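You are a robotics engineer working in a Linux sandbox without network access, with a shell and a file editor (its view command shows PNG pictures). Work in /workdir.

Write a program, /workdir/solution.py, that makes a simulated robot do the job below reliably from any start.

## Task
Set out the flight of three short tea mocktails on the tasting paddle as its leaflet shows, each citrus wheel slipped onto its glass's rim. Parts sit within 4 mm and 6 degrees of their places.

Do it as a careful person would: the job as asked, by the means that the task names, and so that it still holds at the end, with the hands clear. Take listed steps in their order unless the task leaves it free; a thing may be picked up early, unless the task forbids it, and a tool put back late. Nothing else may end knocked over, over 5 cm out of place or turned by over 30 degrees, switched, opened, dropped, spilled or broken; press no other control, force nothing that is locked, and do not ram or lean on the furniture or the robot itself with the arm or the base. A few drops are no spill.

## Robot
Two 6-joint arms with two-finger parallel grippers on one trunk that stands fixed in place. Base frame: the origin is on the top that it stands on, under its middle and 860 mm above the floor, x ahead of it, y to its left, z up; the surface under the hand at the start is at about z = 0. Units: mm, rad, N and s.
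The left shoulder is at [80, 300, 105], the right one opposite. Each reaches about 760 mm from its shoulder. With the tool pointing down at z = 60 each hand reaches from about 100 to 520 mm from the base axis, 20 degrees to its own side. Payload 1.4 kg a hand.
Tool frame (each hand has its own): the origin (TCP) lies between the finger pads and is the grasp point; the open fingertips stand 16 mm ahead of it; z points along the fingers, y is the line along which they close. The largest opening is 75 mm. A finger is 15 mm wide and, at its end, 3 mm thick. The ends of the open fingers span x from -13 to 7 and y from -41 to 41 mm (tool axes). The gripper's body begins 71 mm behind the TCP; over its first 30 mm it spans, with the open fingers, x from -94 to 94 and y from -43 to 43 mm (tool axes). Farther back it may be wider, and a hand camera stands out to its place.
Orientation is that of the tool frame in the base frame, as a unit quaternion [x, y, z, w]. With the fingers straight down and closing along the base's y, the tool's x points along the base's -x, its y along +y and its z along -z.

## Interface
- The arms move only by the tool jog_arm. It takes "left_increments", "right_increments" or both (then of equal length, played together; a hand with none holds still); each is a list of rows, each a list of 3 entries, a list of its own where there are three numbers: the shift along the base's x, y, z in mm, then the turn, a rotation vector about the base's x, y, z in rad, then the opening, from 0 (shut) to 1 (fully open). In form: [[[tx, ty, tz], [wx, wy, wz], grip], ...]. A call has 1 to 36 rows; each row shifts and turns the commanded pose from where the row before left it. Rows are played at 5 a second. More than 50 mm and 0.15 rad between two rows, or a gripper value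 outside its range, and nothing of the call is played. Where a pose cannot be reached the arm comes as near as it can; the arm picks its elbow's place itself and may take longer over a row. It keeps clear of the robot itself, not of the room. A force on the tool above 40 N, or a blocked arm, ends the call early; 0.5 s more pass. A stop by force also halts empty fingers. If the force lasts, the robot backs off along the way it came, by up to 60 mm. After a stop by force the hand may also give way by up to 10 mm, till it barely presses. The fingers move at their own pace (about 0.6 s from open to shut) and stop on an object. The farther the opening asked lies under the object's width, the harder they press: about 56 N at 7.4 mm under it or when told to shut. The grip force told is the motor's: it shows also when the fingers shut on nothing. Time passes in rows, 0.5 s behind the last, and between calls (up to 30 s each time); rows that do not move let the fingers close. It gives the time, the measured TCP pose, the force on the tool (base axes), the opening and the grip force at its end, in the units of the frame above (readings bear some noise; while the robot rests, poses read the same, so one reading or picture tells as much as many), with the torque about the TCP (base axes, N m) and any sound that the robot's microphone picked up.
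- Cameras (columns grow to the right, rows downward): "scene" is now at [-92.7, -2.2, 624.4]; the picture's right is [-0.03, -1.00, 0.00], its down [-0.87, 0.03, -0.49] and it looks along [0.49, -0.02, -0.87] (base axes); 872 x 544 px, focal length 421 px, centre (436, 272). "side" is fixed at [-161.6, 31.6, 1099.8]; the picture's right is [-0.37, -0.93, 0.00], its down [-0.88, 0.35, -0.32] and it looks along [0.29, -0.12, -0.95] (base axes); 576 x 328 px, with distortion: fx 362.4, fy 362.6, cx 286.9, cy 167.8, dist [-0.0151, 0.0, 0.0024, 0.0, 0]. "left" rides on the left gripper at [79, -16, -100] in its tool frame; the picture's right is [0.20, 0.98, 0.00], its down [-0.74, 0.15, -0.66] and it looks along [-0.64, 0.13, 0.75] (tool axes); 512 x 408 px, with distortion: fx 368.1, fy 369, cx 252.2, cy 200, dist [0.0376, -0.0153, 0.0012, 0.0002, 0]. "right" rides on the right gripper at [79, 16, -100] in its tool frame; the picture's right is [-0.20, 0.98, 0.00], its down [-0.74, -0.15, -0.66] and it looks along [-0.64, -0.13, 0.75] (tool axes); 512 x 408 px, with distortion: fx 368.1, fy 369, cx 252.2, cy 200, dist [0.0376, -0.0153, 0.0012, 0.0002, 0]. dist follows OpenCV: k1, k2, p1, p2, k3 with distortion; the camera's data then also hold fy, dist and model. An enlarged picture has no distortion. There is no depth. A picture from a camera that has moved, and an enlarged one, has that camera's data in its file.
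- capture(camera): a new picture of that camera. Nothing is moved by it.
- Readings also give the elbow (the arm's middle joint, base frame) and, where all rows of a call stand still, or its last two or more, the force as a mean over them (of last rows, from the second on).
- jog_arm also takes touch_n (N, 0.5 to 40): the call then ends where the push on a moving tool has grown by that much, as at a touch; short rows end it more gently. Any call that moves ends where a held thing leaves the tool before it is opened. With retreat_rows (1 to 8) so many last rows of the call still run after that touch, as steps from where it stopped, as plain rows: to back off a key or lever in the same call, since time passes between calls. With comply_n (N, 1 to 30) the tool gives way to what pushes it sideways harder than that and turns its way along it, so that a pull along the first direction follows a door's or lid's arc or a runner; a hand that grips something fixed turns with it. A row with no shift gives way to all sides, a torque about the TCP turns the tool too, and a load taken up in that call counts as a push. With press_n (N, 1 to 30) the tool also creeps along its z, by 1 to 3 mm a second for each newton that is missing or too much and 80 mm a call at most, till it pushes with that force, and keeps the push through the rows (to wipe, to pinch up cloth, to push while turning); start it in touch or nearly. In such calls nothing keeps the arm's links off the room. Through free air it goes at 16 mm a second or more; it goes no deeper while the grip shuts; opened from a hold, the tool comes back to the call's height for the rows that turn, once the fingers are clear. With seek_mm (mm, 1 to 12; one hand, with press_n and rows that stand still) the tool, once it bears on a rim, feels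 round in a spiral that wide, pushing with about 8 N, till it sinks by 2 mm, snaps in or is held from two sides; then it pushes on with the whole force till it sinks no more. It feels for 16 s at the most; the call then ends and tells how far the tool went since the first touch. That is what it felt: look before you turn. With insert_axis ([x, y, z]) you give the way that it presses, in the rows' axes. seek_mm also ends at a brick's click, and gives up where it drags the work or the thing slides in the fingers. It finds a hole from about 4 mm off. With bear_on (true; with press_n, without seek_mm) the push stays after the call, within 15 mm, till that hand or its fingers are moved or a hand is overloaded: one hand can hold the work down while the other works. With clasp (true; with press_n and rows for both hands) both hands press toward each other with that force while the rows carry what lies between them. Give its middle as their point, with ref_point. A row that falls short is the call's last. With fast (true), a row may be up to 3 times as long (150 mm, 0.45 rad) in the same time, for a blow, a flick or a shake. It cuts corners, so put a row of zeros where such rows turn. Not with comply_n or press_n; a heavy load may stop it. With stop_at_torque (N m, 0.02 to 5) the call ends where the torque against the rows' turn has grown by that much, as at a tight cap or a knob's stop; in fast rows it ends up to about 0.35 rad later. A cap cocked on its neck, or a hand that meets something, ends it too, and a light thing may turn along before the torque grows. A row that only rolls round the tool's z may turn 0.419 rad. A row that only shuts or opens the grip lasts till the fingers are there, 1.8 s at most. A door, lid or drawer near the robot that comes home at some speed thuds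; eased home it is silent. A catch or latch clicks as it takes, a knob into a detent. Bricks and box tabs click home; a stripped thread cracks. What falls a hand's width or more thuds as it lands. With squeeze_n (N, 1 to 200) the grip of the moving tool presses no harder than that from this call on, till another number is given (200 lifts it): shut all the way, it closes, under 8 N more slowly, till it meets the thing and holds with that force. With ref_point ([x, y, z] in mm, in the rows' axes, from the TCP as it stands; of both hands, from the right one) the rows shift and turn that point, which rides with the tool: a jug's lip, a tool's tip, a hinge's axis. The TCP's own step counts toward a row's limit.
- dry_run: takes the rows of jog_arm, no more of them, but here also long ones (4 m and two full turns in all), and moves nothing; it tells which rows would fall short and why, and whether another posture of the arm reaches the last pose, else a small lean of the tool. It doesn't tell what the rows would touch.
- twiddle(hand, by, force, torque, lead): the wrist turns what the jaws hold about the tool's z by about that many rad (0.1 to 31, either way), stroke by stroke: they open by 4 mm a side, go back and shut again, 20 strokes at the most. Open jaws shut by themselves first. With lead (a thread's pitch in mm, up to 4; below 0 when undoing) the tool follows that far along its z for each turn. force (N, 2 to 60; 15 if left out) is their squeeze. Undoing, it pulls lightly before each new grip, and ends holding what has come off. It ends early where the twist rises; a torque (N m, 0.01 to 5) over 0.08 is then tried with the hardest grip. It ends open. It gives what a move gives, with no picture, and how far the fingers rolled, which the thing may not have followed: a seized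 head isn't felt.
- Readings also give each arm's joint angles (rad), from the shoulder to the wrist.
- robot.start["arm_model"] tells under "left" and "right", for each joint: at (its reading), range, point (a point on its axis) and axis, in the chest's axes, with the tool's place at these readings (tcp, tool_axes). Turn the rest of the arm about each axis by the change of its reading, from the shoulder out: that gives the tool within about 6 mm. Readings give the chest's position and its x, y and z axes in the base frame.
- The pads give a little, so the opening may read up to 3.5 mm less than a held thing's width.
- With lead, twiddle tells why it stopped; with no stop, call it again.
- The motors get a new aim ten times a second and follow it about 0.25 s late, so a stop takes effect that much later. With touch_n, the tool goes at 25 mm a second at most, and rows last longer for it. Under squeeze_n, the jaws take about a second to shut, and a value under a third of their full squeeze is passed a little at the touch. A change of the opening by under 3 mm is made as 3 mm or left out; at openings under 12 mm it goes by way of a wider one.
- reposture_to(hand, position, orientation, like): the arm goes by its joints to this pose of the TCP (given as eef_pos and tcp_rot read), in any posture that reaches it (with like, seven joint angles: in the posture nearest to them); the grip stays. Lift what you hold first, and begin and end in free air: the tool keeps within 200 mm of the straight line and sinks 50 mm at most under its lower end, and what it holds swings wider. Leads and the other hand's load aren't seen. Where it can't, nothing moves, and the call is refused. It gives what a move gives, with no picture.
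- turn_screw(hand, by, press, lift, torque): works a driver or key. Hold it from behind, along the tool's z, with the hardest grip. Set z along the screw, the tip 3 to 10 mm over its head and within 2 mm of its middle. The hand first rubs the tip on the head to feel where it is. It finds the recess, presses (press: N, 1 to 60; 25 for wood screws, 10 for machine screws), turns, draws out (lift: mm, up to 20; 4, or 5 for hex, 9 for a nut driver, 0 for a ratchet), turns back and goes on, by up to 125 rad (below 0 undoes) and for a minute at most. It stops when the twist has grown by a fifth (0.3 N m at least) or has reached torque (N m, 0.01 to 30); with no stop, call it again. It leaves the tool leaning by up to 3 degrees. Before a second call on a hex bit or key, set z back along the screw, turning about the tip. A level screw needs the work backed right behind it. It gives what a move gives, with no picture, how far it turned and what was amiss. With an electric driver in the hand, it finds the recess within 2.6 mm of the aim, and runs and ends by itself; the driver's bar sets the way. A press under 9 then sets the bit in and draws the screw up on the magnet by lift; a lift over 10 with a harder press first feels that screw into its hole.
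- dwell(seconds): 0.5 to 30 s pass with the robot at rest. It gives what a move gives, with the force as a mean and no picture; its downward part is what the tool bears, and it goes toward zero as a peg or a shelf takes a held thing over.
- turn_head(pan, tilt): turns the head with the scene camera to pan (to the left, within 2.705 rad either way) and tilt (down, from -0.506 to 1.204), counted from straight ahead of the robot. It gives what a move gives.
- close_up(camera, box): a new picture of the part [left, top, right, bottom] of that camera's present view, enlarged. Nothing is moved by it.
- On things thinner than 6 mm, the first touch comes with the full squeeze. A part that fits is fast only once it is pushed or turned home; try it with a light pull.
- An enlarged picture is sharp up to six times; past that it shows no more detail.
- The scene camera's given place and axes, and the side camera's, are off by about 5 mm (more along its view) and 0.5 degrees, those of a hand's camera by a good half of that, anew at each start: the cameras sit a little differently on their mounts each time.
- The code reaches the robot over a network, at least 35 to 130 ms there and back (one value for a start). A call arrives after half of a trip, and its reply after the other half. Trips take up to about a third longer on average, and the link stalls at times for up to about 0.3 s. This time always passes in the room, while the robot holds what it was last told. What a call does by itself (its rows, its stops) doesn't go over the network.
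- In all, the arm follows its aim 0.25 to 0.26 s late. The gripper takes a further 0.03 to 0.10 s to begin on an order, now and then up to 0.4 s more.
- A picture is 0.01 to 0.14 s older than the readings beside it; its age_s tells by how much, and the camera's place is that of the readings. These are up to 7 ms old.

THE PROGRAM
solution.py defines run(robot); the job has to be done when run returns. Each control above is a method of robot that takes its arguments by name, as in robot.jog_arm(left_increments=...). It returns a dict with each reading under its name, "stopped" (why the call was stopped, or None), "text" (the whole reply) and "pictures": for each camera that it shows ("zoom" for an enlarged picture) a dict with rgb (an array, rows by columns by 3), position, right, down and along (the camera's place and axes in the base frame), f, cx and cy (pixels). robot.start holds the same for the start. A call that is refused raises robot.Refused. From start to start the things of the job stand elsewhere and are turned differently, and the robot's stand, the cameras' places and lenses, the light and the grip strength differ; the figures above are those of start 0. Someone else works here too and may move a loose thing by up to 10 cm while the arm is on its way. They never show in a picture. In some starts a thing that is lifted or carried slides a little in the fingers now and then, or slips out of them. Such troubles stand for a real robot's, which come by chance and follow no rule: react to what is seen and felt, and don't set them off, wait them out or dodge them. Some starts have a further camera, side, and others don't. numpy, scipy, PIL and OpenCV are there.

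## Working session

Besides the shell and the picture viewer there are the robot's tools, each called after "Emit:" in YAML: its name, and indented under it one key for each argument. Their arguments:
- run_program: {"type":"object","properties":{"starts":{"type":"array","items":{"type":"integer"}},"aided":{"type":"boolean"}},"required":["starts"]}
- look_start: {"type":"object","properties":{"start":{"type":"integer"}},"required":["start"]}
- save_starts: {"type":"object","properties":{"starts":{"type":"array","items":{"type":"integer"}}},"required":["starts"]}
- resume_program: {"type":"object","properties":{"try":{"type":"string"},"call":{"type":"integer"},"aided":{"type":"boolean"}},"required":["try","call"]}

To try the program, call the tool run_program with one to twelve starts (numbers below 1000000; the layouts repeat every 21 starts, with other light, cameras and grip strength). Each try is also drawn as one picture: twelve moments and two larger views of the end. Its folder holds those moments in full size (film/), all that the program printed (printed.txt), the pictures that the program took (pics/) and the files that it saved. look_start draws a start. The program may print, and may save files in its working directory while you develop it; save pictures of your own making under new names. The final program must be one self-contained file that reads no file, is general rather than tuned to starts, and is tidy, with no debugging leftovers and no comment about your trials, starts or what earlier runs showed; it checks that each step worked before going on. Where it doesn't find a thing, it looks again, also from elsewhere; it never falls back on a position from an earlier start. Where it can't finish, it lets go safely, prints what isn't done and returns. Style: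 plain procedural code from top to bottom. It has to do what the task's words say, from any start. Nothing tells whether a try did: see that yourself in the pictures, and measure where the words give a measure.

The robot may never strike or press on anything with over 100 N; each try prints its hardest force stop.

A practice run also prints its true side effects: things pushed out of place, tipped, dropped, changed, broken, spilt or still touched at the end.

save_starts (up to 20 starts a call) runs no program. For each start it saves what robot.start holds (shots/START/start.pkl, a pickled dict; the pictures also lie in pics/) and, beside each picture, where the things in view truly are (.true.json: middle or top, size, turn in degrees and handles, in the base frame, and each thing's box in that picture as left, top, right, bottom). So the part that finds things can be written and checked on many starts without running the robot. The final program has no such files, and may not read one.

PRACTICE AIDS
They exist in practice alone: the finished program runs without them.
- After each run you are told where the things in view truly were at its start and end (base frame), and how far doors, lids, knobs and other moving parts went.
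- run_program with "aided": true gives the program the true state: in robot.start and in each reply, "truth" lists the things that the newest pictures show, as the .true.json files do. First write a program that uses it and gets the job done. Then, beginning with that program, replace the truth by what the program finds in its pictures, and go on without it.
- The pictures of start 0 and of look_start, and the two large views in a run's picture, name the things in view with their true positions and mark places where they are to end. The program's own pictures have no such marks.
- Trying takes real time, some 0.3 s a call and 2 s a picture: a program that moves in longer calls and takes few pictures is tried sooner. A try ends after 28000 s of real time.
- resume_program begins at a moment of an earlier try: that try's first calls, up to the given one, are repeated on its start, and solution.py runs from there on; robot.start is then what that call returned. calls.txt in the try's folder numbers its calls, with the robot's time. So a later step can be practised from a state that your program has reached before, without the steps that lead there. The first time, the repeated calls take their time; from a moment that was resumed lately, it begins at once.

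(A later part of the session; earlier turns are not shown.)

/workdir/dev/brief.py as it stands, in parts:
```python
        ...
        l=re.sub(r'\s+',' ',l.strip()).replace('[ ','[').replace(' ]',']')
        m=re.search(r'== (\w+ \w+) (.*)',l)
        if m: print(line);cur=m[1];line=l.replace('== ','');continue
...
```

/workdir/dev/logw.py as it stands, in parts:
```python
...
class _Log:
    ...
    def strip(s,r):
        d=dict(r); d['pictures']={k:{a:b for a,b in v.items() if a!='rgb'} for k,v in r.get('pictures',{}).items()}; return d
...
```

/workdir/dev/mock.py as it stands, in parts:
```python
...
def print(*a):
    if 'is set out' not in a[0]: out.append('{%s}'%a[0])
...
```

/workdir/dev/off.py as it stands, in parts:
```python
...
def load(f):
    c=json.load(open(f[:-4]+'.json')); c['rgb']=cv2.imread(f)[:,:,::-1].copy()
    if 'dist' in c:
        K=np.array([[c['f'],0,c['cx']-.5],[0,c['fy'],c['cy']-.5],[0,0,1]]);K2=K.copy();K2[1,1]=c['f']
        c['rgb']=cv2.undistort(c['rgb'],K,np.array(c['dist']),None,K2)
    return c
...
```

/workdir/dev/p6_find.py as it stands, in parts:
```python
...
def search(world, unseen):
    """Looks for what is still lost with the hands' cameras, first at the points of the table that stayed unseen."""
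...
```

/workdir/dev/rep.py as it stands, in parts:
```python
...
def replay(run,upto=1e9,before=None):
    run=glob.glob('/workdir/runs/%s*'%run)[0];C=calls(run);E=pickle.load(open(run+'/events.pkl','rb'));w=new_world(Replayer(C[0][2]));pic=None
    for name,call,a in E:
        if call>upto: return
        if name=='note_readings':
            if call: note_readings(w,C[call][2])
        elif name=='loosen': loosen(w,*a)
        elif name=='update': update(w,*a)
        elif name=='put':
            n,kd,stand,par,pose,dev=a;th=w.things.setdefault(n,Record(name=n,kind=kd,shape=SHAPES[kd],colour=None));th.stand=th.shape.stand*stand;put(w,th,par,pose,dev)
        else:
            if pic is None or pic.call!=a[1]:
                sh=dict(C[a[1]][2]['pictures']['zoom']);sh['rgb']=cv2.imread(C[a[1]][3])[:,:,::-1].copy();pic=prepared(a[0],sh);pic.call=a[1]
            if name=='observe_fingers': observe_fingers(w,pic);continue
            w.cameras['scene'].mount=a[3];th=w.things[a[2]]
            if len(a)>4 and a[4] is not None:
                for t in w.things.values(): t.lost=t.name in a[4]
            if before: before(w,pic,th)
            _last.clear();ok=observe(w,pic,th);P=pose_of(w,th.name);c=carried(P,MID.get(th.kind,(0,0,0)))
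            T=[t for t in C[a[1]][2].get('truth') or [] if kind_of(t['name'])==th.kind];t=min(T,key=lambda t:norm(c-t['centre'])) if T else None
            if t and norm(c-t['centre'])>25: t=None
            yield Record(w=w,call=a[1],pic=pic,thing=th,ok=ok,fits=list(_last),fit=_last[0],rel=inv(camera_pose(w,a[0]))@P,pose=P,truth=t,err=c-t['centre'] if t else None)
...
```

View /workdir/tmp/a.png

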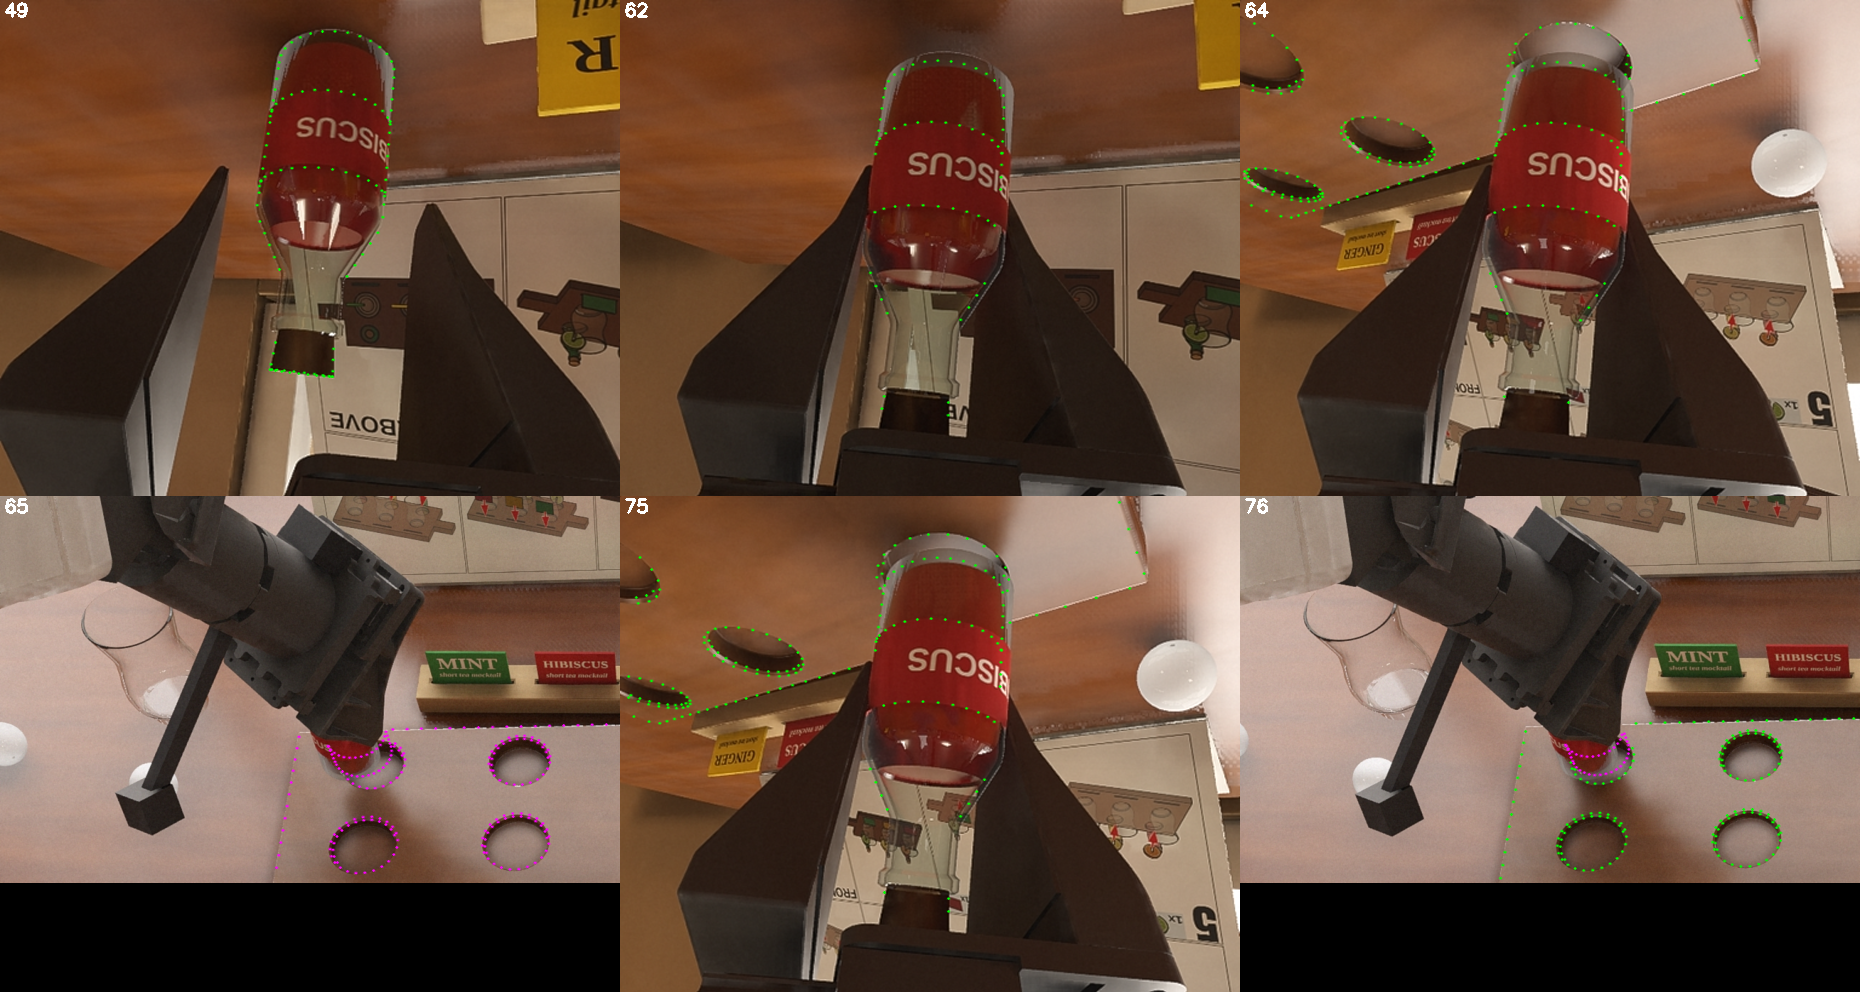

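```bash
cd /workdir && grep -v " find " runs/022_start1/log.txt | cut -c1-140 | awk '/== red flask/{f=1} f' | head -90
```

```text
[32] == red flask 0 right 0.1 tilt 10 t None
[34]   travel right [ 152.3 -506.4  145.9] miss [1.3 2.7 1. ]
    s lemon wheel  0.44/58 [ 0.  -0.   0.   0.  -0.   0.2] err [-0.9  1.4  0.5] tilt 0/0.0
    r red flask  0.43/107 [-1.8 -4.1  3.9 -1.   0.6  0.1] err [-0.9  2.3 -0.5] tilt 0/0.0
[37]   travel right [ 157.  -522.5   88.1] miss [ 0.2  0.9 -0.5]
    r red flask  0.49/105 [ 0.1 -0.  -0.1 -0.   0.1  0.2] err [-0.8  2.4 -0.5] tilt 0/0.0
[45]   glide -0.9 0.6 in 7
    r red flask  0.45/104 [-0.6 -0.5 -0.2 -0.1 -0.  -0.8] err [-0.9  2.3 -0.5] tilt 0/0.0
[51]   glide -0.2 0.8 in 5
[52]   shut 37.0 27.6
[56]   glide -0.2 0.2 in 4
    r red flask  0.45/77 [-0.9 -0.1  1.5 -0.1 -0.   0. ] err [-0.5  2.7  0.3] tilt 0/0.5
[60]   travel right [380.9   1.2  75. ] miss [-3.9  0.3 -1.5]
    r paddle  0.47/56 [-0.6  0.8  2.   0.3  0.2 -0.1] err [-1.6  0.  -0. ] tilt 0/0.0
    s paddle  0.35/180 [ 0.1  0.1 -0.1  0.   0.   0. ] err [-1.6  0.1 -0. ] tilt 0/0.0
    r red flask  0.47/77 [-0.  -0.2  0.3 -0.2 -0.2  0. ] err [-0.3 -0.6  0.7] tilt 2/1.0
    s red flask  0.47/58 [-0.1 -0.1  0.   0.   0.   0. ] err [-0.3 -0.7  0.7] tilt 2/1.0
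[76]   glide -2.3 0.5 in 14
    r paddle  0.49/54 [ 0.1  0.7  0.   0.1  0.  -0.1] err [-1.6  0.1 -0. ] tilt 0/0.0
    s paddle  0.37/172 [ 0.   0.  -0.1  0.   0.   0. ] err [-1.6  0.1 -0. ] tilt 0/0.0
    r red flask  0.50/77 [-0. -0.  0.  0.  0.  0.] err [ 0.2 -0.4  1. ] tilt 1/0.4
    s red flask  0.41/57 [-0.1 -0.  -0.1  0.   0.1  0. ] err [ 0.2 -0.3  1. ] tilt 1/0.5
[88]   glide 0.6 0.4 in 10
    r paddle  0.45/54 [ 0.2  0.5 -0.2  0.1 -0.1 -0.1] err [-1.6  0.1 -0. ] tilt 0/0.0
    s paddle  0.37/167 [ 0.   0.  -0.1  0.  -0.   0. ] err [-1.6  0.2 -0. ] tilt 0/0.0
    r red flask  0.47/59 [-0.8 -0.  -0.2 -0.   0.7 -0. ] err [-0.8 -1.   0. ] tilt 1/0.7
    s red flask  0.28/38 [ 0.6 -0.1  0.  -0.1 -0.3  0. ] err [-0.5 -0.8 -0. ] tilt 1/0.5
[90]   release red flask [ 0.1 -0.3  0.5] grip [ 3.6  0.3 27.8]
[100]   glide 0.0 0.7 in 9
    r paddle  0.55/54 [-1.2  0.1  0.7  0.1  0.2 -0. ] err [-1.6  0.2 -0. ] tilt 0/0.0
    s paddle  0.38/169 [ 0.   0.  -0.1  0.  -0.  -0. ] err [-1.6  0.2 -0. ] tilt 0/0.0
    r red flask  0.58/86 [-1.1  0.9  0.2  0.6  0.6  0.1] err [-0.8 -0.2 -0.4] tilt 0/0.9
    s red flask NO 0.24/57 [ 0.2  0.  -0.  -0.1 -0.3  0.1] err [-0.8 -0.2 -0.4] tilt 0/0.9
    s red flask  0.47/68 [-2.9  3.  -3.3 -2.5 -3.7 -1.2] err [-8.7 -0.7 -3.7] tilt 0/3.6
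    r red flask  0.26/80 [ 2.9 -3.1 -8.   0.9  0.4  6.3] err [ -3.2  -0.9 -11.5] tilt 0/2.9
[102]   sits red flask False [ -0.1  -0.9 -11.    2.2   2.  -39.8]
[102] The red flask does not sit right; setting it again.
[102] == red flask 0 right 0.8 tilt 10 t None
[104]   travel right [358.8 -11.7 146.7] miss [-2.2  2.   0.6]
    r paddle  0.34/63 [-0.5  0.2  0.2  0.1  0.1  0.1] err [-1.6  0.2 -0. ] tilt 0/0.0
    s paddle  0.31/369 [ 0.  0. -0.  0.  0.  0.] err [-1.6  0.2 -0. ] tilt 0/0.0
    s black tray  0.80/47 [ 0.1 -0.   0.   0.  -0.  -0. ] 
    r glass 6  0.41/58 [-0.7  0.3  1.   0.1  0.   0.1] err [-1.3 -0.7  0. ] tilt 0/0.0
    s glass 6  0.56/136 [ 0.   0.  -0.  -0.  -0.   0.1] err [-1.3 -0.7  0. ] tilt 0/0.0
    r red card  0.46/60 [-0.5  0.2 -0.3 -0.   0.  -0. ] err [-2.4 -0.3  0. ] tilt 0/0.0
    s red card  0.49/27 [-0.1 -0.1  0.  -0.   0.   0.1] err [-2.5 -0.3 -0. ] tilt 0/0.0
    r yellow card  0.33/42 [-0.3  0.1 -0.3 -0.   0.  -0. ] err [-0.6 -1.8 -0. ] tilt 0/0.0
    s yellow card  0.32/65 [-0.1 -0.1 -0.  -0.   0.   0. ] err [-0.7 -1.7 -0. ] tilt 0/0.0
    r green card  0.40/64 [-0.3 -0.2 -0.1 -0.  -0.   0.4] err [-0.9 -0.5  0. ] tilt 0/0.0
    s green card  0.48/26 [ 0.  -0.1 -0.  -0.  -0.   0.2] err [-1.  -0.6  0. ] tilt 0/0.0
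    r ball 15  0.57/26 [-0.5  0.3 -0.  -0.   0.   0. ] err [-1.  -0.2  0. ] tilt 0/0.0
    s ball 15  0.60/40 [ 0.2 -0.1 -0.  -0.  -0.   0. ] err [-0.9 -0.2  0. ] tilt 0/0.0
    r red flask NO 0.19/82 [ 4.7 -1.9 -0.2 -0.   0.1 -0.7] err [ -3.5  -1.4 -11.5] tilt 0/2.9
    s red flask  0.36/71 [ 7.6 -8.  -0.5 -0.   0.1 -0.3] err [  7.6  -0.8 -11.5] tilt 0/2.9
    s red flask  0.50/66 [-2.   1.4  0.4  1.3  2.4 -0.7] err [  7.4  -0.6 -11.1] tilt 0/0.1
    r red flask NO 0.24/86 [-3.1  3.9  6.8 -0.8 -0.6  7. ] err [  7.4  -0.6 -11.1] tilt 0/0.1
[106] Trying again: the red flask has been shifted.
[106] == red flask 0 right 0.8 tilt 10 t None
[108]   travel right [372.1 -13.6 147.9] miss [ 0.5 -0.2  2.4]
    r paddle  0.35/59 [ 0.3  0.1  0.4  0.   0.  -0.1] err [-2.  -0.2 -0. ] tilt 0/0.0
    s paddle  0.31/381 [ 0.  0. -0.  0.  0.  0.] err [-2.1 -0.2 -0. ] tilt 0/0.0
    s black tray  0.82/43 [ 0.  0.  0.  0. -0.  0.] 
    r glass 6 NO? 0.20/38 [ 0.6 -0.1 -0.6 -0.   0.  -0.1] err [-0.9 -1.3 -0. ] tilt 0/0.0
    s glass 6  0.53/135 [-0.   0.  -0.  -0.  -0.  -0.9] err [-1.  -1.3 -0. ] tilt 0/0.0
    r red card NO 0.22/65 [ 0.3 -0.1 -0.  -0.  -0.  -0.3] err [-2.7 -0.7  0. ] tilt 0/0.0
    s red card  0.46/27 [-0.1 -0.  -0.  -0.   0.  -0.1] err [-2.8 -0.7  0. ] tilt 0/0.0
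    r yellow card NO 0.20/41 [ 0.  -0.  -0.  -0.  -0.   0.1] err [-1.1 -2.2 -0. ] tilt 0/0.0
    s yellow card  0.27/65 [-0.1 -0.   0.   0.   0.   0.2] err [-1.1 -2.1  0. ] tilt 0/0.0
    r green card  0.33/60 [ 0.1  0.  -0.2 -0.  -0.   0. ] err [-1.2 -0.7  0. ] tilt 0/0.0
    s green card  0.39/22 [ 0.  0. -0.  0. -0. -0.] err [-1.2 -0.7  0. ] tilt 0/0.0
    r ball 15 NO 0.10/30 [ 0.2 -0.1 -0.2 -0.   0.  -0. ] err [-1.  -0.4  0. ] tilt 0/0.0
    s ball 15  0.62/40 [ 0.1 -0.  -0.  -0.  -0.   0. ] err [-1.  -0.4  0. ] tilt 0/0.0
    r red flask  0.32/74 [-1.8  3.3  0.3 -0.1 -0.1  1. ] err [  3.8  -0.2 -11.4] tilt 0/3.0
    s red flask NO 0.23/79 [-0.2 -0.  -0.  -0.   0.  -0.5] err [  3.8  -0.2 -11.4] tilt 0/3.0
    s red flask  0.33/76 [-3.5  1.4 -2.6  4.4  5.2  0.6] err [  6.2  -1.  -14.3] tilt 0/3.9
    r red flask  0.30/72 [ 0.4 -0.5 -0.5 -0.4  0.4  6.7] err [  6.7  -0.6 -14.7] tilt 0/3.9
[110] Trying again: the red flask has been shifted.
[110] == red flask 0 right 1.4 tilt 10 t None
[112]   travel right [381.6 -18.6 144. ] miss [-0.2 -1.7 -1.3]
    r paddle  0.42/76 [-0.2  0.6  0.4  0.1  0.1  0.1] err [-2.2 -0.3 -0. ] tilt 0/0.0
    s paddle  0.32/384 [-0.  0.  0.  0.  0.  0.] err [-2.2 -0.4 -0. ] tilt 0/0.0
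    r black tray  0.56/48 [ 0.5 -1.  -0.3 -0.   0.1 -0.2] 
    s black tray  0.80/45 [-0.  0.  0.  0. -0. -0.] 
    r glass 6  0.32/140 [ 0.  -0.   0.3  0.  -0.1  0.1] err [-1.1 -1.3  0. ] tilt 0/0.0
    s glass 6  0.54/136 [ 0.   0.  -0.  -0.  -0.   0.5] err [-1.2 -1.3 -0. ] tilt 0/0.0
    s red card  0.46/65 [ 0.  -0.  -0.  -0.  -0.   0.2] err [-3.  -0.7 -0. ] tilt 0/0.0
    s yellow card  0.32/65 [-0.   0.   0.   0.  -0.   0.1] err [-1.3 -1.9  0. ] tilt 0/0.0
    r green card  0.37/65 [-0.2 -0.1 -0.3 -0.   0.   0.1] err [-1.5 -0.7  0. ] tilt 0/0.0
    s green card NO? 0.18/12 [ 0.1  0.  -0.   0.  -0.  -0. ] err [-1.5 -0.7  0. ] tilt 0/0.0
    r ball 15  0.49/31 [-0.2  0.  -0.2 -0.   0.   0. ] err [-1.5 -0.5  0. ] tilt 0/0.0
```

```bash
cd /workdir && cat > dev/seg.py <<'E'
"seg.py run from to [filter]: log lines between two calls; by default only lines about the part in work"
import sys,glob,re
d=glob.glob('/workdir/runs/%s'%sys.argv[1])[0];a,b=int(sys.argv[2]),int(sys.argv[3]);flt=sys.argv[4] if len(sys.argv)>4 else None
call=0;cur=''
for l in open(d+'/log.txt'):
    m=re.match(r'\[(\d+)\]',l)
    if m: call=int(m[1])
    m=re.search(r'== (\w+ \w+)',l)
    if m: cur=m[1]
    if a<=call<=b:
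        if l.startswith('    ') and not (re.search(flt,l) if flt else ' '+cur+' ' in l): continue
        print(re.sub(r'\s+',' ',l.strip()).replace('[ ','[').replace(' ]',']').replace('-0. ','0 ').replace('0. ','0 ')[:150])
E
python3 dev/seg.py 022_start1 118 152; echo; python3 dev/seg.py 022_start2 700 800
```

```text
[118] Trying again: the red flask has been shifted.
[118] == red flask 0 right 1.0 tilt 10 t None
[120] travel right [372.9 -8.8 143.8] miss [0.9 1.8 -1.3]
r red flask 0.26/80 [-0.2 -0.1 -0.1 0.1 0.1 0.6] err [4.7 -0.7 -12.8] tilt 0/3.2
s red flask 0.25/58 [-0.2 -0.1 0 0 0 0.4] err [4.6 -0.9 -12.7] tilt 0/3.2
[123] travel right [382.4 -1. 87.9] miss [-0.9 0.2 3.2]
r red flask 0.26/82 [0.7 0.1 2.9 -0.1 -0.4 0.6] err [4.4 -0.9 -12.5] tilt 0/3.2
[132] glide 0.2 0.4 in 8
r red flask 0.27/80 [1.7 0.1 0.7 -0.1 -0.3 0.] err [4.4 -0.8 -12.4] tilt 0/3.1
[139] glide -0.1 0.7 in 6
[140] shut 37.2 27.6
[146] glide -0.0 0.5 in 6
r red flask 0.28/57 [0.7 -0.5 1.2 -0.8 0.4 0.1] err [5.2 1.5 -9.5] tilt 2/3.1
[149] Trying again: the right arm was stopped: stopped in row 6 (right hand): the held thing left the tool; the commanded pose is now the measured one
r red flask NO 0.11/68 [3.3 0.1 0.3 0.1 -3. -0.] err [25.9 48.1 80.8] tilt 90/2.5
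r red flask NO 0.11/88 [2. -3.9 11.9 -2.8 -19.8 -0.4] err [25.9 48.1 80.8] tilt 90/2.5
[151] The red flask has slipped out of the fingers.

[701] glide 0.3 1.0 in 14
[701] release orange wheel [-0.8 -0.6 0.3] grip [-0.4 -0.2 10.2]
[711] glide -0.6 0.5 in 9
r orange wheel 0.50/62 [0 0.4 -0.2 2.4 0.2 0.8] err [-8.4 5.5 0.2] tilt 14/13.0
s orange wheel 0.37/168 [-0.5 0.3 0.3 0.3 -0.3 -0.2] err [-8.6 5. 0.3] tilt 14/13.4
[713] sits orange wheel True [0.5 -0.7 0.1 -2.7 0.1 0.6]
[713] == lemon wheel 1 right 3.3 tilt 0 t None
[715] travel right [267.2 -255.4 145.9] miss [-0.6 1.2 1.3]
r lemon wheel 0.39/60 [-0.6 0.3 0 0 0 -0.3] err [-8.8 5.1 0.5] tilt 0/0.0
s lemon wheel 0.31/147 [0.5 0.1 0 0 0 0.] err [-8.8 5.6 0.5] tilt 0/0.0
[718] travel right [277.9 -254.5 97.5] miss [-2.2 -2. 1.8]
r lemon wheel 0.41/59 [-2.3 -0.8 -0.1 -0.1 0.5 0.2] err [-8.8 5.6 0.5] tilt 0/0.0
[726] glide 0.7 0.5 in 7
r lemon wheel 0.46/59 [0.4 0 0.2 0 -0.1 0.2] err [-8.8 5.6 0.5] tilt 0/0.0
[732] glide 0.2 0.5 in 5
[733] shut 3.6 5.4
[741] glide -0.2 0.3 in 8
r lemon wheel NO 0.21/29 [1.6 -0.1 0.4 -0.3 -1.6 -0.1] err [-8. 4.3 -0.3] tilt 1/0.5
r lemon wheel 0.34/28 [-0.7 -0.3 2.9 0 0 -0.1] err [-7.8 3.6 2.6] tilt 1/0.5
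[744] travel right [280.3 -29. 159.4] miss [0.1 -2.9 1.3]
r lemon wheel 0.44/31 [-1.3 0.3 -0.4 0.2 0.7 -0.1] err [-8.2 0.2 6.8] tilt 12/10.6
s lemon wheel 0.43/134 [2.8 -0.3 -7.1 -0.2 -2.7 0.9] err [-8. 4.3 0.4] tilt 12/13.3
[746] Trying again: the lemon wheel has slid in the fingers.
r lemon wheel 0.44/31 [-0.1 0 -0.1 -0.1 0.1 -0.6] err [-8.1 4.3 0.2] tilt 12/13.2
[749] travel right [279.6 -25.2 165.7] miss [1.5 1.9 0.2]
r lemon wheel 0.31/29 [0 0.1 0.3 0.4 0 0.2] err [-8.6 4.2 0.4] tilt 12/13.8
s lemon wheel 0.46/132 [-0.2 0.2 -0.4 0 1.8 0.2] err [-8.7 4.1 0.] tilt 12/12.0
[760] glide 0.1 0.2 in 9
r lemon wheel 0.37/31 [0.1 -0.1 0 -0.1 0 -0.] err [-7.9 4. 0.9] tilt 13/12.6
s lemon wheel 0.47/134 [0.2 0 -0.5 0 0.1 0.] err [-7.9 4.3 0.5] tilt 13/12.5
[763] glide -0.5 0.3 in 1
r lemon wheel 0.34/31 [0 0 0 0 0 -0.] err [-7.9 4.1 0.1] tilt 13/12.5
s lemon wheel 0.44/134 [0 0.1 -0.1 0 0 -0.] err [-7.9 4.1 0.] tilt 13/12.5
[778] glide 0.3 0.2 in 13
[778] release lemon wheel [0.1 -0.2 0.3] grip [-0.7 0.6 12.7]
[787] glide 0.2 0.4 in 8
r lemon wheel 0.41/63 [0 -1.3 -0.2 -1.3 0 -2.1] err [-8.1 5.1 0.2] tilt 12/13.1
s lemon wheel 0.45/173 [-0.3 0.1 0.2 0.1 -0.2 -0.1] err [-8.2 4.8 0.3] tilt 12/13.3
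[789] sits lemon wheel True [0.3 1.3 0.1 1.2 0.2 -2.2]
[789] == lime wheel 2 right 2.7 tilt 10 t None
[791] travel right [324. -256.1 143.3] miss [-0.9 2.2 -0.8]
r lime wheel 0.40/61 [-0.3 -1. 0 0 0 0.3] err [-8.6 5. 0.5] tilt 0/0.0
s lime wheel 0.47/149 [0.5 0.5 0 0 0 0.] err [-9. 5.5 0.5] tilt 0/0.0
[794] travel right [335.6 -254.2 97.5] miss [-2.3 -1.2 2.]
r lime wheel 0.43/60 [-1.1 -0.5 -0.4 0 0.2 0.] err [-9. 5.5 0.5] tilt 0/0.0
```

```bash
cd /workdir && python3 - <<'E'
import pickle,numpy as np
np.set_printoptions(suppress=True,precision=1,linewidth=200)
L=pickle.load(open('/workdir/runs/022_start1/log.pkl','rb'))
for i in range(139,153):
    n,k,r=L[i]
    tr=[t for t in r.get('truth',[]) if t['name'].startswith('red mock')]
    print(i,n,len(k.get('right_increments',[])),r.get('right_eef_pos'),r.get('right_width'),r.get('right_grasp_force'),r.get('right_ft_force'),r.get('stopped'),tr and (tr[0]['centre'],tr[0]['tilt']))
print(L[149][2]['text'][:900])
print([k for k in L[149][2]][:30])
for row in L[149][1]['right_increments'][:8]: print(np.array(row[0]),np.array(row[1])*57.3)
E
```

```text
139 jog_arm 1 [389.9, 5.6, 44.1] 57.9 0.0 [-1.0, 0.0, 2.4] None ([384.0, 1.0, 57.0], 0)
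140 jog_arm 6 [389.0, 7.2, 44.6] 37.2 27.6 [3.3, 1.9, 5.3] None ([384.0, 2.0, 57.0], 1)
141 jog_arm 1 [390.1, 7.4, 47.0] 37.2 27.1 [-7.2, -6.8, -2.5] None ([385.0, 2.0, 59.0], 2)
142 jog_arm 1 [390.8, 6.4, 49.6] 37.2 27.5 [1.6, 1.8, 0.7] None ([385.0, 2.0, 61.0], 2)
143 jog_arm 1 [390.3, 6.9, 50.5] 37.2 27.0 [0.3, -0.7, -2.1] None ([385.0, 2.0, 62.0], 2)
144 jog_arm 1 [389.2, 7.1, 51.7] 37.2 27.3 [2.6, 1.7, -2.8] None ([384.0, 1.0, 62.0], 2)
145 jog_arm 1 [388.8, 6.8, 56.4] 37.2 27.6 [1.2, 0.3, -4.4] None ([384.0, 1.0, 67.0], 2)
146 jog_arm 1 [388.4, 6.9, 58.5] 37.2 27.0 [0.5, 0.3, -4.6] None ([384.0, 1.0, 69.0], 2)
147 jog_arm 4 [388.2, 6.8, 58.8] 37.2 27.6 [1.3, 0.2, -4.2] None ([383.0, 1.0, 70.0], 2)
148 close_up 0 None None None None None ([383.0, 1.0, 70.0], 2)
149 jog_arm 15 [386.9, 4.7, 115.3] 0.0 30.8 [-3.3, -3.5, -2.1] stopped in row 6 (right hand): the held thing left the tool; the commanded pose is now the measured one ([361.0, -47.0, 37.0], 90)
150 jog_arm 4 [386.9, 4.7, 115.4] 0.0 30.6 [-2.6, -2.5, -3.5] None ([361.0, -47.0, 37.0], 90)
151 close_up 0 None None None None None ([361.0, -47.0, 37.0], 90)
152 jog_arm 1 [389.0, 5.6, 122.2] 0.0 30.4 [-5.8, -4.3, -2.4] None ([361.0, -47.0, 37.0], 90)
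t: 232.2
left_eef_pos: [-90.9, 513.7, 231.0]
left_tcp_rot: [0.863, -0.456, -0.19, -0.102]
left_ft_force: [-0.1, -0.6, -0.5]
left_torque: [0.01, -0.03, -0.01]
left_width: 75.0
left_grasp_force: 0.0
left_joint angles: [-2.19, -0.19, 0.0, 1.58, 1.318, 1.559, -0.017]
left_elbow: [77.0, 275.9, 364.0]
right_eef_pos: [386.9, 4.7, 115.3]
right_tcp_rot: [-0.185, 0.979, 0.019, 0.08]
right_ft_force: [-3.3, -3.5, -2.1]
right_torque: [0.0, 0.0, 0.01]
right_width: 0.0
right_grasp_force: 30.8
right_joint angles: [0.735, 0.791, 0.0, 0.745, 1.45, 1.621, 0.356]
right_elbow: [214.0, -161.0, 291.1]
right joints allow a turn about the tool's z of: [1.745, -2.443]
chest position: [-0.1, 0.1, 105.1]
chest axes: [[1.0, 0.0, 0.0], [0.0, 1.0, 0.0], [0.0, 0.0, 1.0]]
head pan, tilt: [0.0, 1.068]
stopped in row 6 (right hand): the held thing left the tool; the commanded pose is now the measured one
['stopped', 'text', 't', 'left_eef_pos', 'left_tcp_rot', 'left_ft_force', 'left_torque', 'left_width', 'left_grasp_force', 'left_joint angles', 'left_elbow', 'right_eef_pos', 'right_tcp_rot', 'right_ft_force', 'right_torque', 'right_width', 'right_grasp_force', 'right_joint angles', 'right_elbow', "right joints allow a turn about the tool's z of", 'chest position', 'chest axes', 'head pan, tilt', 'stopped in row 6 (right hand)', 'truth', 'pictures']
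[ 0.3  0.1 13.8] [-0. -0. -0.]
[-0.4 -0.5 13.7] [-0. -0. -0.]
[ 0.4  0.3 13.9] [-0. -0. -0.]
[-0.5 -0.6 13.6] [-0. -0. -0.]
[-0.9 -0.4  0.2] [ 0.2 -0.2  3.9]
[-0.8 -0.4  0.1] [ 0.2 -0.3  3.9]
[-0.6 -0.4  0.1] [ 0.2 -0.3  3.9]
[-0.5 -0.3  0.1] [ 0.2 -0.4  3.9]
```

```bash
cd /workdir && python3 dev/ov.py 022_start1 3 620 133 148 151
```

```text
(no output)
```

View /workdir/tmp/a.png

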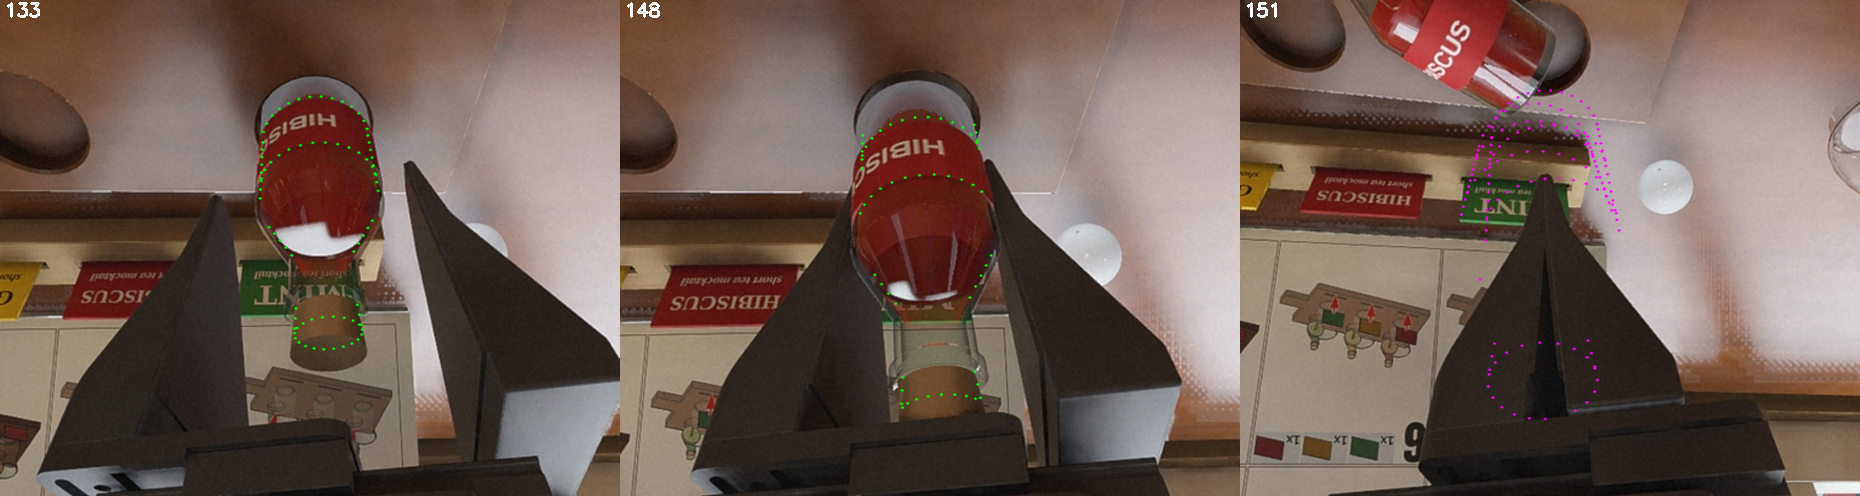

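```bash
cd /workdir && cat > dev/troubles.py <<'E'
"troubles.py run: true slides in the fingers and true moves of resting things"
import sys,glob,pickle,numpy as np
from scipy.spatial.transform import Rotation as R
np.set_printoptions(suppress=True,precision=1,linewidth=200)
for d in sorted(glob.glob('/workdir/runs/%s*'%sys.argv[1]),key=lambda d:int(d.split('start')[1])):
    L=pickle.load(open(d+'/log.pkl','rb'));print('#',d[-12:])
    prev=None;held={};carries=0
    for i,(n,k,r) in enumerate(L):
        if n!='jog_arm' or 'truth' not in r: continue
        T=r['truth']
        tools={h:(np.array(r[h+'_eef_pos']),R.from_quat(r[h+'_tcp_rot'])) for h in('left','right')}
        for h in tools:
            if r[h+'_grasp_force']>2 and r[h+'_width']>.5:
                t=min(T,key=lambda t:np.linalg.norm(t['centre']-tools[h][0]));rel=tools[h][1].inv().apply(t['centre']-tools[h][0])
                if np.linalg.norm(rel)>70: continue
                if h not in held: carries+=1
                elif held[h][1]==t['name'] and np.linalg.norm(rel-held[h][0])>(3.2 if len(k.get(h+'_increments',[]))<3 else 5): print('  slide',i,t['name'],rel-held[h][0],'rows',len(k.get(h+'_increments',[])),'z',t['centre'][2],'tilt',held[h][2],t['tilt'])
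                held[h]=(rel,t['name'],t['tilt'])
            else: held.pop(h,None)
        if prev:
            for t in T:
                c=np.array(t['centre']);same=[p for p in prev if p['name']==t['name']]
                if same and sum(p['name']==t['name'] for p in T)==len(same) and min(np.linalg.norm(c-p['centre']) for p in same)>3 and min(np.linalg.norm(c-tools[h][0]) for h in tools)>70:
                    p=min(same,key=lambda p:np.linalg.norm(c-p['centre']));print('  MOVED',i,t['name'],p['centre'],c)
        if r.get('stopped'): print('  stop',i,r['stopped'][:70])
        prev=T
    print('  carries',carries)
E
python3 dev/troubles.py 022
```

```text
# s/022_start0
  slide 65 red mocktail flask [-3.1 -0.6 -8.5] rows 36 z 135.0 tilt 1 8
  slide 133 yellow mocktail flask [ -3.6 -19.    2.2] rows 36 z 168.0 tilt 0 5
  slide 134 yellow mocktail flask [ 2.  -5.4  2.1] rows 13 z 84.0 tilt 5 0
  slide 194 green mocktail flask [  3.  -11.3   1.2] rows 21 z 85.0 tilt 0 1
  slide 259 small tulip glass [ 2.6 -5.2  2.2] rows 36 z 195.0 tilt 1 12
  slide 452 ice ball [-14.6   6.4  -3.8] rows 24 z 141.0 tilt 0 5
  MOVED 483 ice ball [312.0, -79.0, 99.0] [312. -79.  39.]
  slide 668 orange wheel [17.8 -6.9  3. ] rows 35 z 132.0 tilt 1 12
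  MOVED 693 ice ball [319.0, 121.0, 39.0] [318. 117.  39.]
  MOVED 694 ice ball [318.0, 117.0, 39.0] [316. 112.  39.]
  slide 741 lemon wheel [11.1 -5.5  0.1] rows 26 z 142.0 tilt 0 11
  slide 815 lime wheel [ 6.8 -2.1 -1.3] rows 16 z 146.0 tilt 0 13
  slide 958 green name card [-5.2  2.9 -1.2] rows 36 z 140.0 tilt 1 3
  slide 1023 yellow name card [11.7 -0.4  1.7] rows 36 z 196.0 tilt 0 15
  carries 15
# s/022_start1
  slide 59 red mocktail flask [-1.4 -6.5 -2.9] rows 36 z 137.0 tilt 0 1
  MOVED 149 red mocktail flask [383.0, 1.0, 70.0] [361. -47.  37.]
  stop 149 stopped in row 6 (right hand): the held thing left the tool; the comma
  slide 249 yellow mocktail flask [-1.3 -7.  -1.7] rows 36 z 129.0 tilt 1 1
  carries 4
# s/022_start2
  slide 61 red mocktail flask [-7.8  2.6  1.3] rows 30 z 80.0 tilt 1 1
  slide 133 yellow mocktail flask [ 3.9 -8.9  4.3] rows 36 z 112.0 tilt 0 0
  slide 198 green mocktail flask [-3.4 -6.7  2. ] rows 32 z 81.0 tilt 1 1
  slide 262 small tulip glass [-1.2 14.4  1. ] rows 36 z 203.0 tilt 0 6
  slide 263 small tulip glass [3.2 7.3 2.7] rows 21 z 76.0 tilt 6 2
  slide 331 small tulip glass [8.4 9.2 2. ] rows 36 z 96.0 tilt 0 2
  slide 394 small tulip glass [3.5 7.1 0.7] rows 27 z 81.0 tilt 0 1
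  slide 456 ice ball [ 2.3 -9.1  1.7] rows 21 z 143.0 tilt 0 20
  MOVED 486 ice ball [289.0, -89.0, 98.0] [290. -89.  39.]
  slide 523 ice ball [-1.9 -4.7  0.9] rows 22 z 141.0 tilt 1 20
  MOVED 555 ice ball [286.0, 10.0, 97.0] [286.  10.  39.]
  slide 593 ice ball [ 4.9  4.9 -0. ] rows 26 z 142.0 tilt 0 4
  slide 670 orange wheel [ 5.9 -1.9  0.4] rows 36 z 133.0 tilt 0 11
  MOVED 695 ice ball [284.0, 109.0, 39.0] [284. 105.  39.]
  MOVED 696 ice ball [284.0, 105.0, 39.0] [284. 100.  39.]
  slide 744 lemon wheel [ 5.8 -1.   4.1] rows 24 z 132.0 tilt 1 12
  slide 893 red name card [-3.8  3.9 -0.6] rows 11 z 57.0 tilt 17 2
  slide 965 yellow name card [4.9 0.9 0.3] rows 36 z 146.0 tilt 0 14
  carries 15
# s/022_start3
  slide 59 red mocktail flask [ 5.5 11.  -3.9] rows 36 z 187.0 tilt 0 6
  slide 60 red mocktail flask [-4.   6.2  2.8] rows 18 z 85.0 tilt 6 1
  slide 132 yellow mocktail flask [-1.4 14.3 -0.3] rows 30 z 83.0 tilt 0 1
  slide 197 green mocktail flask [ 0.4 12.1 -1. ] rows 28 z 85.0 tilt 0 1
  slide 259 small tulip glass [13.4  2.  -7.2] rows 30 z 82.0 tilt 0 1
  slide 322 small tulip glass [3.7 3.9 5.6] rows 31 z 74.0 tilt 0 2
  slide 396 small tulip glass [6.5 2.7 3.9] rows 36 z 94.0 tilt 0 2
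  slide 462 ice ball [ 7.2 -7.8 -4.8] rows 24 z 140.0 tilt 0 27
  slide 532 ice ball [8.  1.8 5.8] rows 32 z 142.0 tilt 0 20
  MOVED 563 ice ball [298.0, -80.0, 96.0] [298. -80.  39.]
  slide 602 ice ball [ 5.4 -0.3  2.9] rows 20 z 141.0 tilt 5 25
  MOVED 633 ice ball [291.0, 20.0, 98.0] [291.  20.  39.]
  slide 678 orange wheel [-7.8 -2.7  1.8] rows 19 z 133.0 tilt 7 12
  slide 746 lemon wheel [-7.4 -1.6  0.3] rows 19 z 141.0 tilt 8 10
  slide 816 lime wheel [ 6.9 -1.6 -1.6] rows 16 z 139.0 tilt 0 10
  slide 954 green name card [-4.7 -4.9 -9.1] rows 36 z 256.0 tilt 0 48
  slide 955 green name card [6.1 3.  9.4] rows 17 z 58.0 tilt 48 3
  slide 1090 yellow name card [-9.6  4.1  0.2] rows 36 z 93.0 tilt 0 5
  carries 16
# s/022_start4
  slide 63 red mocktail flask [-4.2 -6.5 -4.4] rows 32 z 90.0 tilt 0 1
  slide 265 small tulip glass [-5.   6.5 -1.5] rows 36 z 195.0 tilt 1 9
  slide 409 small tulip glass [-3.6  8.3  0.1] rows 36 z 79.0 tilt 1 1
  slide 469 small tulip glass [-4.2  8.8 -1.8] rows 36 z 84.0 tilt 1 1
  slide 533 ice ball [ 1.9 -7.9  1.6] rows 23 z 139.0 tilt 1 28
  slide 601 ice ball [2.8 6.5 2. ] rows 26 z 142.0 tilt 1 19
  slide 673 ice ball [-5.7  1.4 -3.4] rows 34 z 140.0 tilt 3 20
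  slide 746 orange wheel [ 4.8 -2.3  3.3] rows 36 z 130.0 tilt 1 15
  slide 952 green name card [5.6 3.6 0.1] rows 36 z 219.0 tilt 1 15
  carries 16
# s/022_start5
  slide 67 red mocktail flask [-4.  -2.8 -6.1] rows 36 z 130.0 tilt 1 1
  slide 133 yellow mocktail flask [ 5.9 24.7  2. ] rows 36 z 82.0 tilt 0 1
  slide 195 green mocktail flask [ 1.2 17.1 -0.8] rows 25 z 87.0 tilt 0 1
  slide 662 orange wheel [-15.1  14.9   1.8] rows 32 z 135.0 tilt 0 12
  slide 735 lemon wheel [-9.4 10.3 -0.3] rows 24 z 141.0 tilt 0 12
  slide 806 lime wheel [-7.4  8.7 -0.5] rows 16 z 144.0 tilt 0 12
  carries 16
# s/022_start6
  slide 74 red mocktail flask [-9.2  0.4 -6.6] rows 33 z 86.0 tilt 0 1
  slide 454 ice ball [5.6 0.7 4.1] rows 36 z 167.0 tilt 1 27
  MOVED 485 ice ball [302.0, -83.0, 97.0] [302. -83.  39.]
  slide 532 ice ball [-5.8 -2.1 -2.1] rows 36 z 298.0 tilt 1 37
  slide 533 ice ball [1.1 5.3 0.3] rows 23 z 139.0 tilt 37 19
  slide 608 ice ball [ 4.   6.1 -1.5] rows 36 z 284.0 tilt 27 76
  MOVED 708 ice ball [319.0, 115.0, 39.0] [319. 107.  39.]
  MOVED 887 ice ball [302.0, -80.0, 39.0] [303. -72.  39.]
  MOVED 893 ice ball [303.0, -72.0, 39.0] [302. -85.  39.]
  MOVED 894 ice ball [302.0, -85.0, 39.0] [302. -93.  39.]
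  slide 973 red name card [-4.8 -1.5 -0.8] rows 35 z 56.0 tilt 0 2
  carries 18
# s/022_start7
  slide 61 yellow mocktail flask [ 0.3 -6.6  1.8] rows 36 z 148.0 tilt 0 0
  slide 313 red mocktail flask [-11.5  -5.5   0.8] rows 36 z 295.0 tilt 1 5
  MOVED 401 small tulip glass [343.0, 436.0, 45.0] [362. 385.  45.]
  slide 440 small tulip glass [ 3.6 16.3  1.2] rows 36 z 195.0 tilt 0 9
  slide 504 small tulip glass [ 0.9 13.7  0.1] rows 35 z 82.0 tilt 0 3
  slide 570 small tulip glass [ 2.3 10.5 -1. ] rows 21 z 81.0 tilt 1 0
  slide 631 ice ball [ 0.7 15.  -0.1] rows 36 z 171.0 tilt 2 16
  slide 632 ice ball [9.  4.9 1. ] rows 20 z 139.0 tilt 16 21
  MOVED 661 ice ball [280.0, -24.0, 98.0] [280. -24.  39.]
  slide 700 ice ball [-1.6 -7.8  0.2] rows 24 z 140.0 tilt 1 27
  MOVED 731 ice ball [294.0, 176.0, 98.0] [295. 175.  39.]
  MOVED 805 ice ball [287.0, 76.0, 98.0] [287.  76.  39.]
  slide 847 orange wheel [ 8.9 -5.6  1.8] rows 35 z 134.0 tilt 1 10
  MOVED 880 ice ball [294.0, 172.0, 39.0] [294. 166.  39.]
  slide 923 lemon wheel [ 5.1 -2.9  2.2] rows 25 z 138.0 tilt 0 11
  MOVED 1020 ice ball [280.0, -28.0, 39.0] [280. -33.  39.]
  slide 1068 green name card [11.7  3.3  1. ] rows 36 z 100.0 tilt 0 3
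  carries 16
# s/022_start8
  slide 58 red mocktail flask [5.1 4.5 0.4] rows 25 z 82.0 tilt 0 1
  slide 129 yellow mocktail flask [-11.2 -14.5   1.8] rows 36 z 120.0 tilt 0 1
  slide 202 green mocktail flask [ -5.5 -13.7  -0.7] rows 33 z 87.0 tilt 0 1
  slide 269 small tulip glass [ 3.1 -2.6  4.8] rows 36 z 109.0 tilt 0 5
  slide 473 ice ball [-9.2  3.7  2.3] rows 31 z 141.0 tilt 7 21
  slide 546 ice ball [ 3.  -2.4  4.1] rows 33 z 138.0 tilt 3 29
  MOVED 605 ice ball [314.0, -81.0, 39.0] [311. -87.  39.]
  MOVED 607 ice ball [309.0, -89.0, 39.0] [304. -85.  39.]
  MOVED 609 ice ball [304.0, -85.0, 39.0] [305. -73.  39.]
  MOVED 610 ice ball [305.0, -73.0, 39.0] [302. -82.  40.]
  MOVED 620 ice ball [300.0, -80.0, 40.0] [303. -77.  40.]
  MOVED 620 small tulip glass [305.0, -82.0, 60.0] [311. -79.  59.]
  slide 625 ice ball [ 5.2 -1.7 -5. ] rows 36 z 146.0 tilt 14 45
  slide 702 orange wheel [-6.8 -5.1 -0.5] rows 36 z 152.0 tilt 1 9
  slide 703 orange wheel [ 7.2 -0.1  0.1] rows 15 z 136.0 tilt 9 11
  MOVED 723 ice ball [315.0, 17.0, 39.0] [315.   9.  39.]
  slide 772 lemon wheel [-8.6 -5.2 -2.4] rows 36 z 150.0 tilt 0 12
  slide 773 lemon wheel [ 5.6 -1.2  1.9] rows 15 z 141.0 tilt 12 12
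  slide 841 lime wheel [-8.5 -3.9 -2. ] rows 36 z 135.0 tilt 0 12
  slide 911 red name card [ 9.6 -7.8 -0.8] rows 36 z 57.0 tilt 0 3
  slide 979 yellow name card [10.6 -4.6 -1.4] rows 31 z 56.0 tilt 0 3
  carries 15
# s/022_start9
  slide 60 red mocktail flask [-1.8 -9.1 -2.4] rows 36 z 193.0 tilt 0 5
  slide 61 red mocktail flask [ 4.  -4.1  2.3] rows 25 z 84.0 tilt 5 1
  slide 126 yellow mocktail flask [ 1.8 -8.8  0.4] rows 34 z 89.0 tilt 0 0
  slide 190 green mocktail flask [ 2.2 -5.9 -0.4] rows 27 z 86.0 tilt 0 0
  slide 253 small tulip glass [-5.3  0.8 -1.4] rows 34 z 80.0 tilt 0 2
  slide 317 small tulip glass [11.2  7.6  4.1] rows 36 z 152.0 tilt 1 7
  slide 384 small tulip glass [-0.7 16.3  2.5] rows 25 z 82.0 tilt 1 2
  slide 522 ice ball [6.9 2.6 4.7] rows 27 z 140.0 tilt 2 20
  MOVED 553 ice ball [258.0, -80.0, 96.0] [258. -80.  39.]
  slide 591 ice ball [7.9 1.5 3.1] rows 21 z 139.0 tilt 0 19
  MOVED 627 ice ball [270.0, 19.0, 98.0] [270.  19.  39.]
  slide 671 orange wheel [ 4.1 -5.6  0.1] rows 36 z 152.0 tilt 1 16
  slide 672 orange wheel [3.8 3.7 2.4] rows 14 z 137.0 tilt 16 16
  slide 747 lemon wheel [ 2.9 -4.7  0.2] rows 36 z 149.0 tilt 1 13
  slide 748 lemon wheel [4.4 2.4 0.9] rows 15 z 141.0 tilt 13 12
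  slide 891 green name card [-5.4  1.   1.1] rows 36 z 107.0 tilt 0 5
  carries 15
# /022_start10
  slide 59 red mocktail flask [ 4.4 30.5  0.5] rows 36 z 124.0 tilt 0 0
  slide 127 yellow mocktail flask [ 2.3 25.7 -0.4] rows 34 z 84.0 tilt 0 1
  slide 191 green mocktail flask [  1.9 -16.1  -2. ] rows 25 z 86.0 tilt 0 1
  slide 254 small tulip glass [ 11.2 -17.1  -8.4] rows 31 z 84.0 tilt 0 2
  slide 316 small tulip glass [-4.3 -7.7  1.6] rows 36 z 201.0 tilt 0 7
  slide 442 ice ball [ 13.5 -10.7  -9.5] rows 22 z 142.0 tilt 2 21
  slide 515 ice ball [-3.8 -0.8  3.5] rows 25 z 137.0 tilt 0 5
  slide 687 orange wheel [ 7.1  4.5 -3. ] rows 36 z 181.0 tilt 1 9
  slide 688 orange wheel [-11.   0.   4.] rows 20 z 136.0 tilt 9 11
  slide 761 lemon wheel [13.4  3.1 -1.1] rows 36 z 152.0 tilt 1 9
  slide 762 lemon wheel [-7.6  1.6  0.2] rows 16 z 143.0 tilt 9 12
  slide 835 lime wheel [ 4.7 -0.8 -2.2] rows 15 z 144.0 tilt 0 14
  slide 979 green name card [ -1.4  -4.2 -12.6] rows 36 z 228.0 tilt 0 34
  slide 980 green name card [12.1  1.8 10.2] rows 15 z 57.0 tilt 34 2
  slide 1047 yellow name card [-11.6   2.7   1.1] rows 31 z 57.0 tilt 1 2
  carries 16
# /022_start11
  carries 1
```

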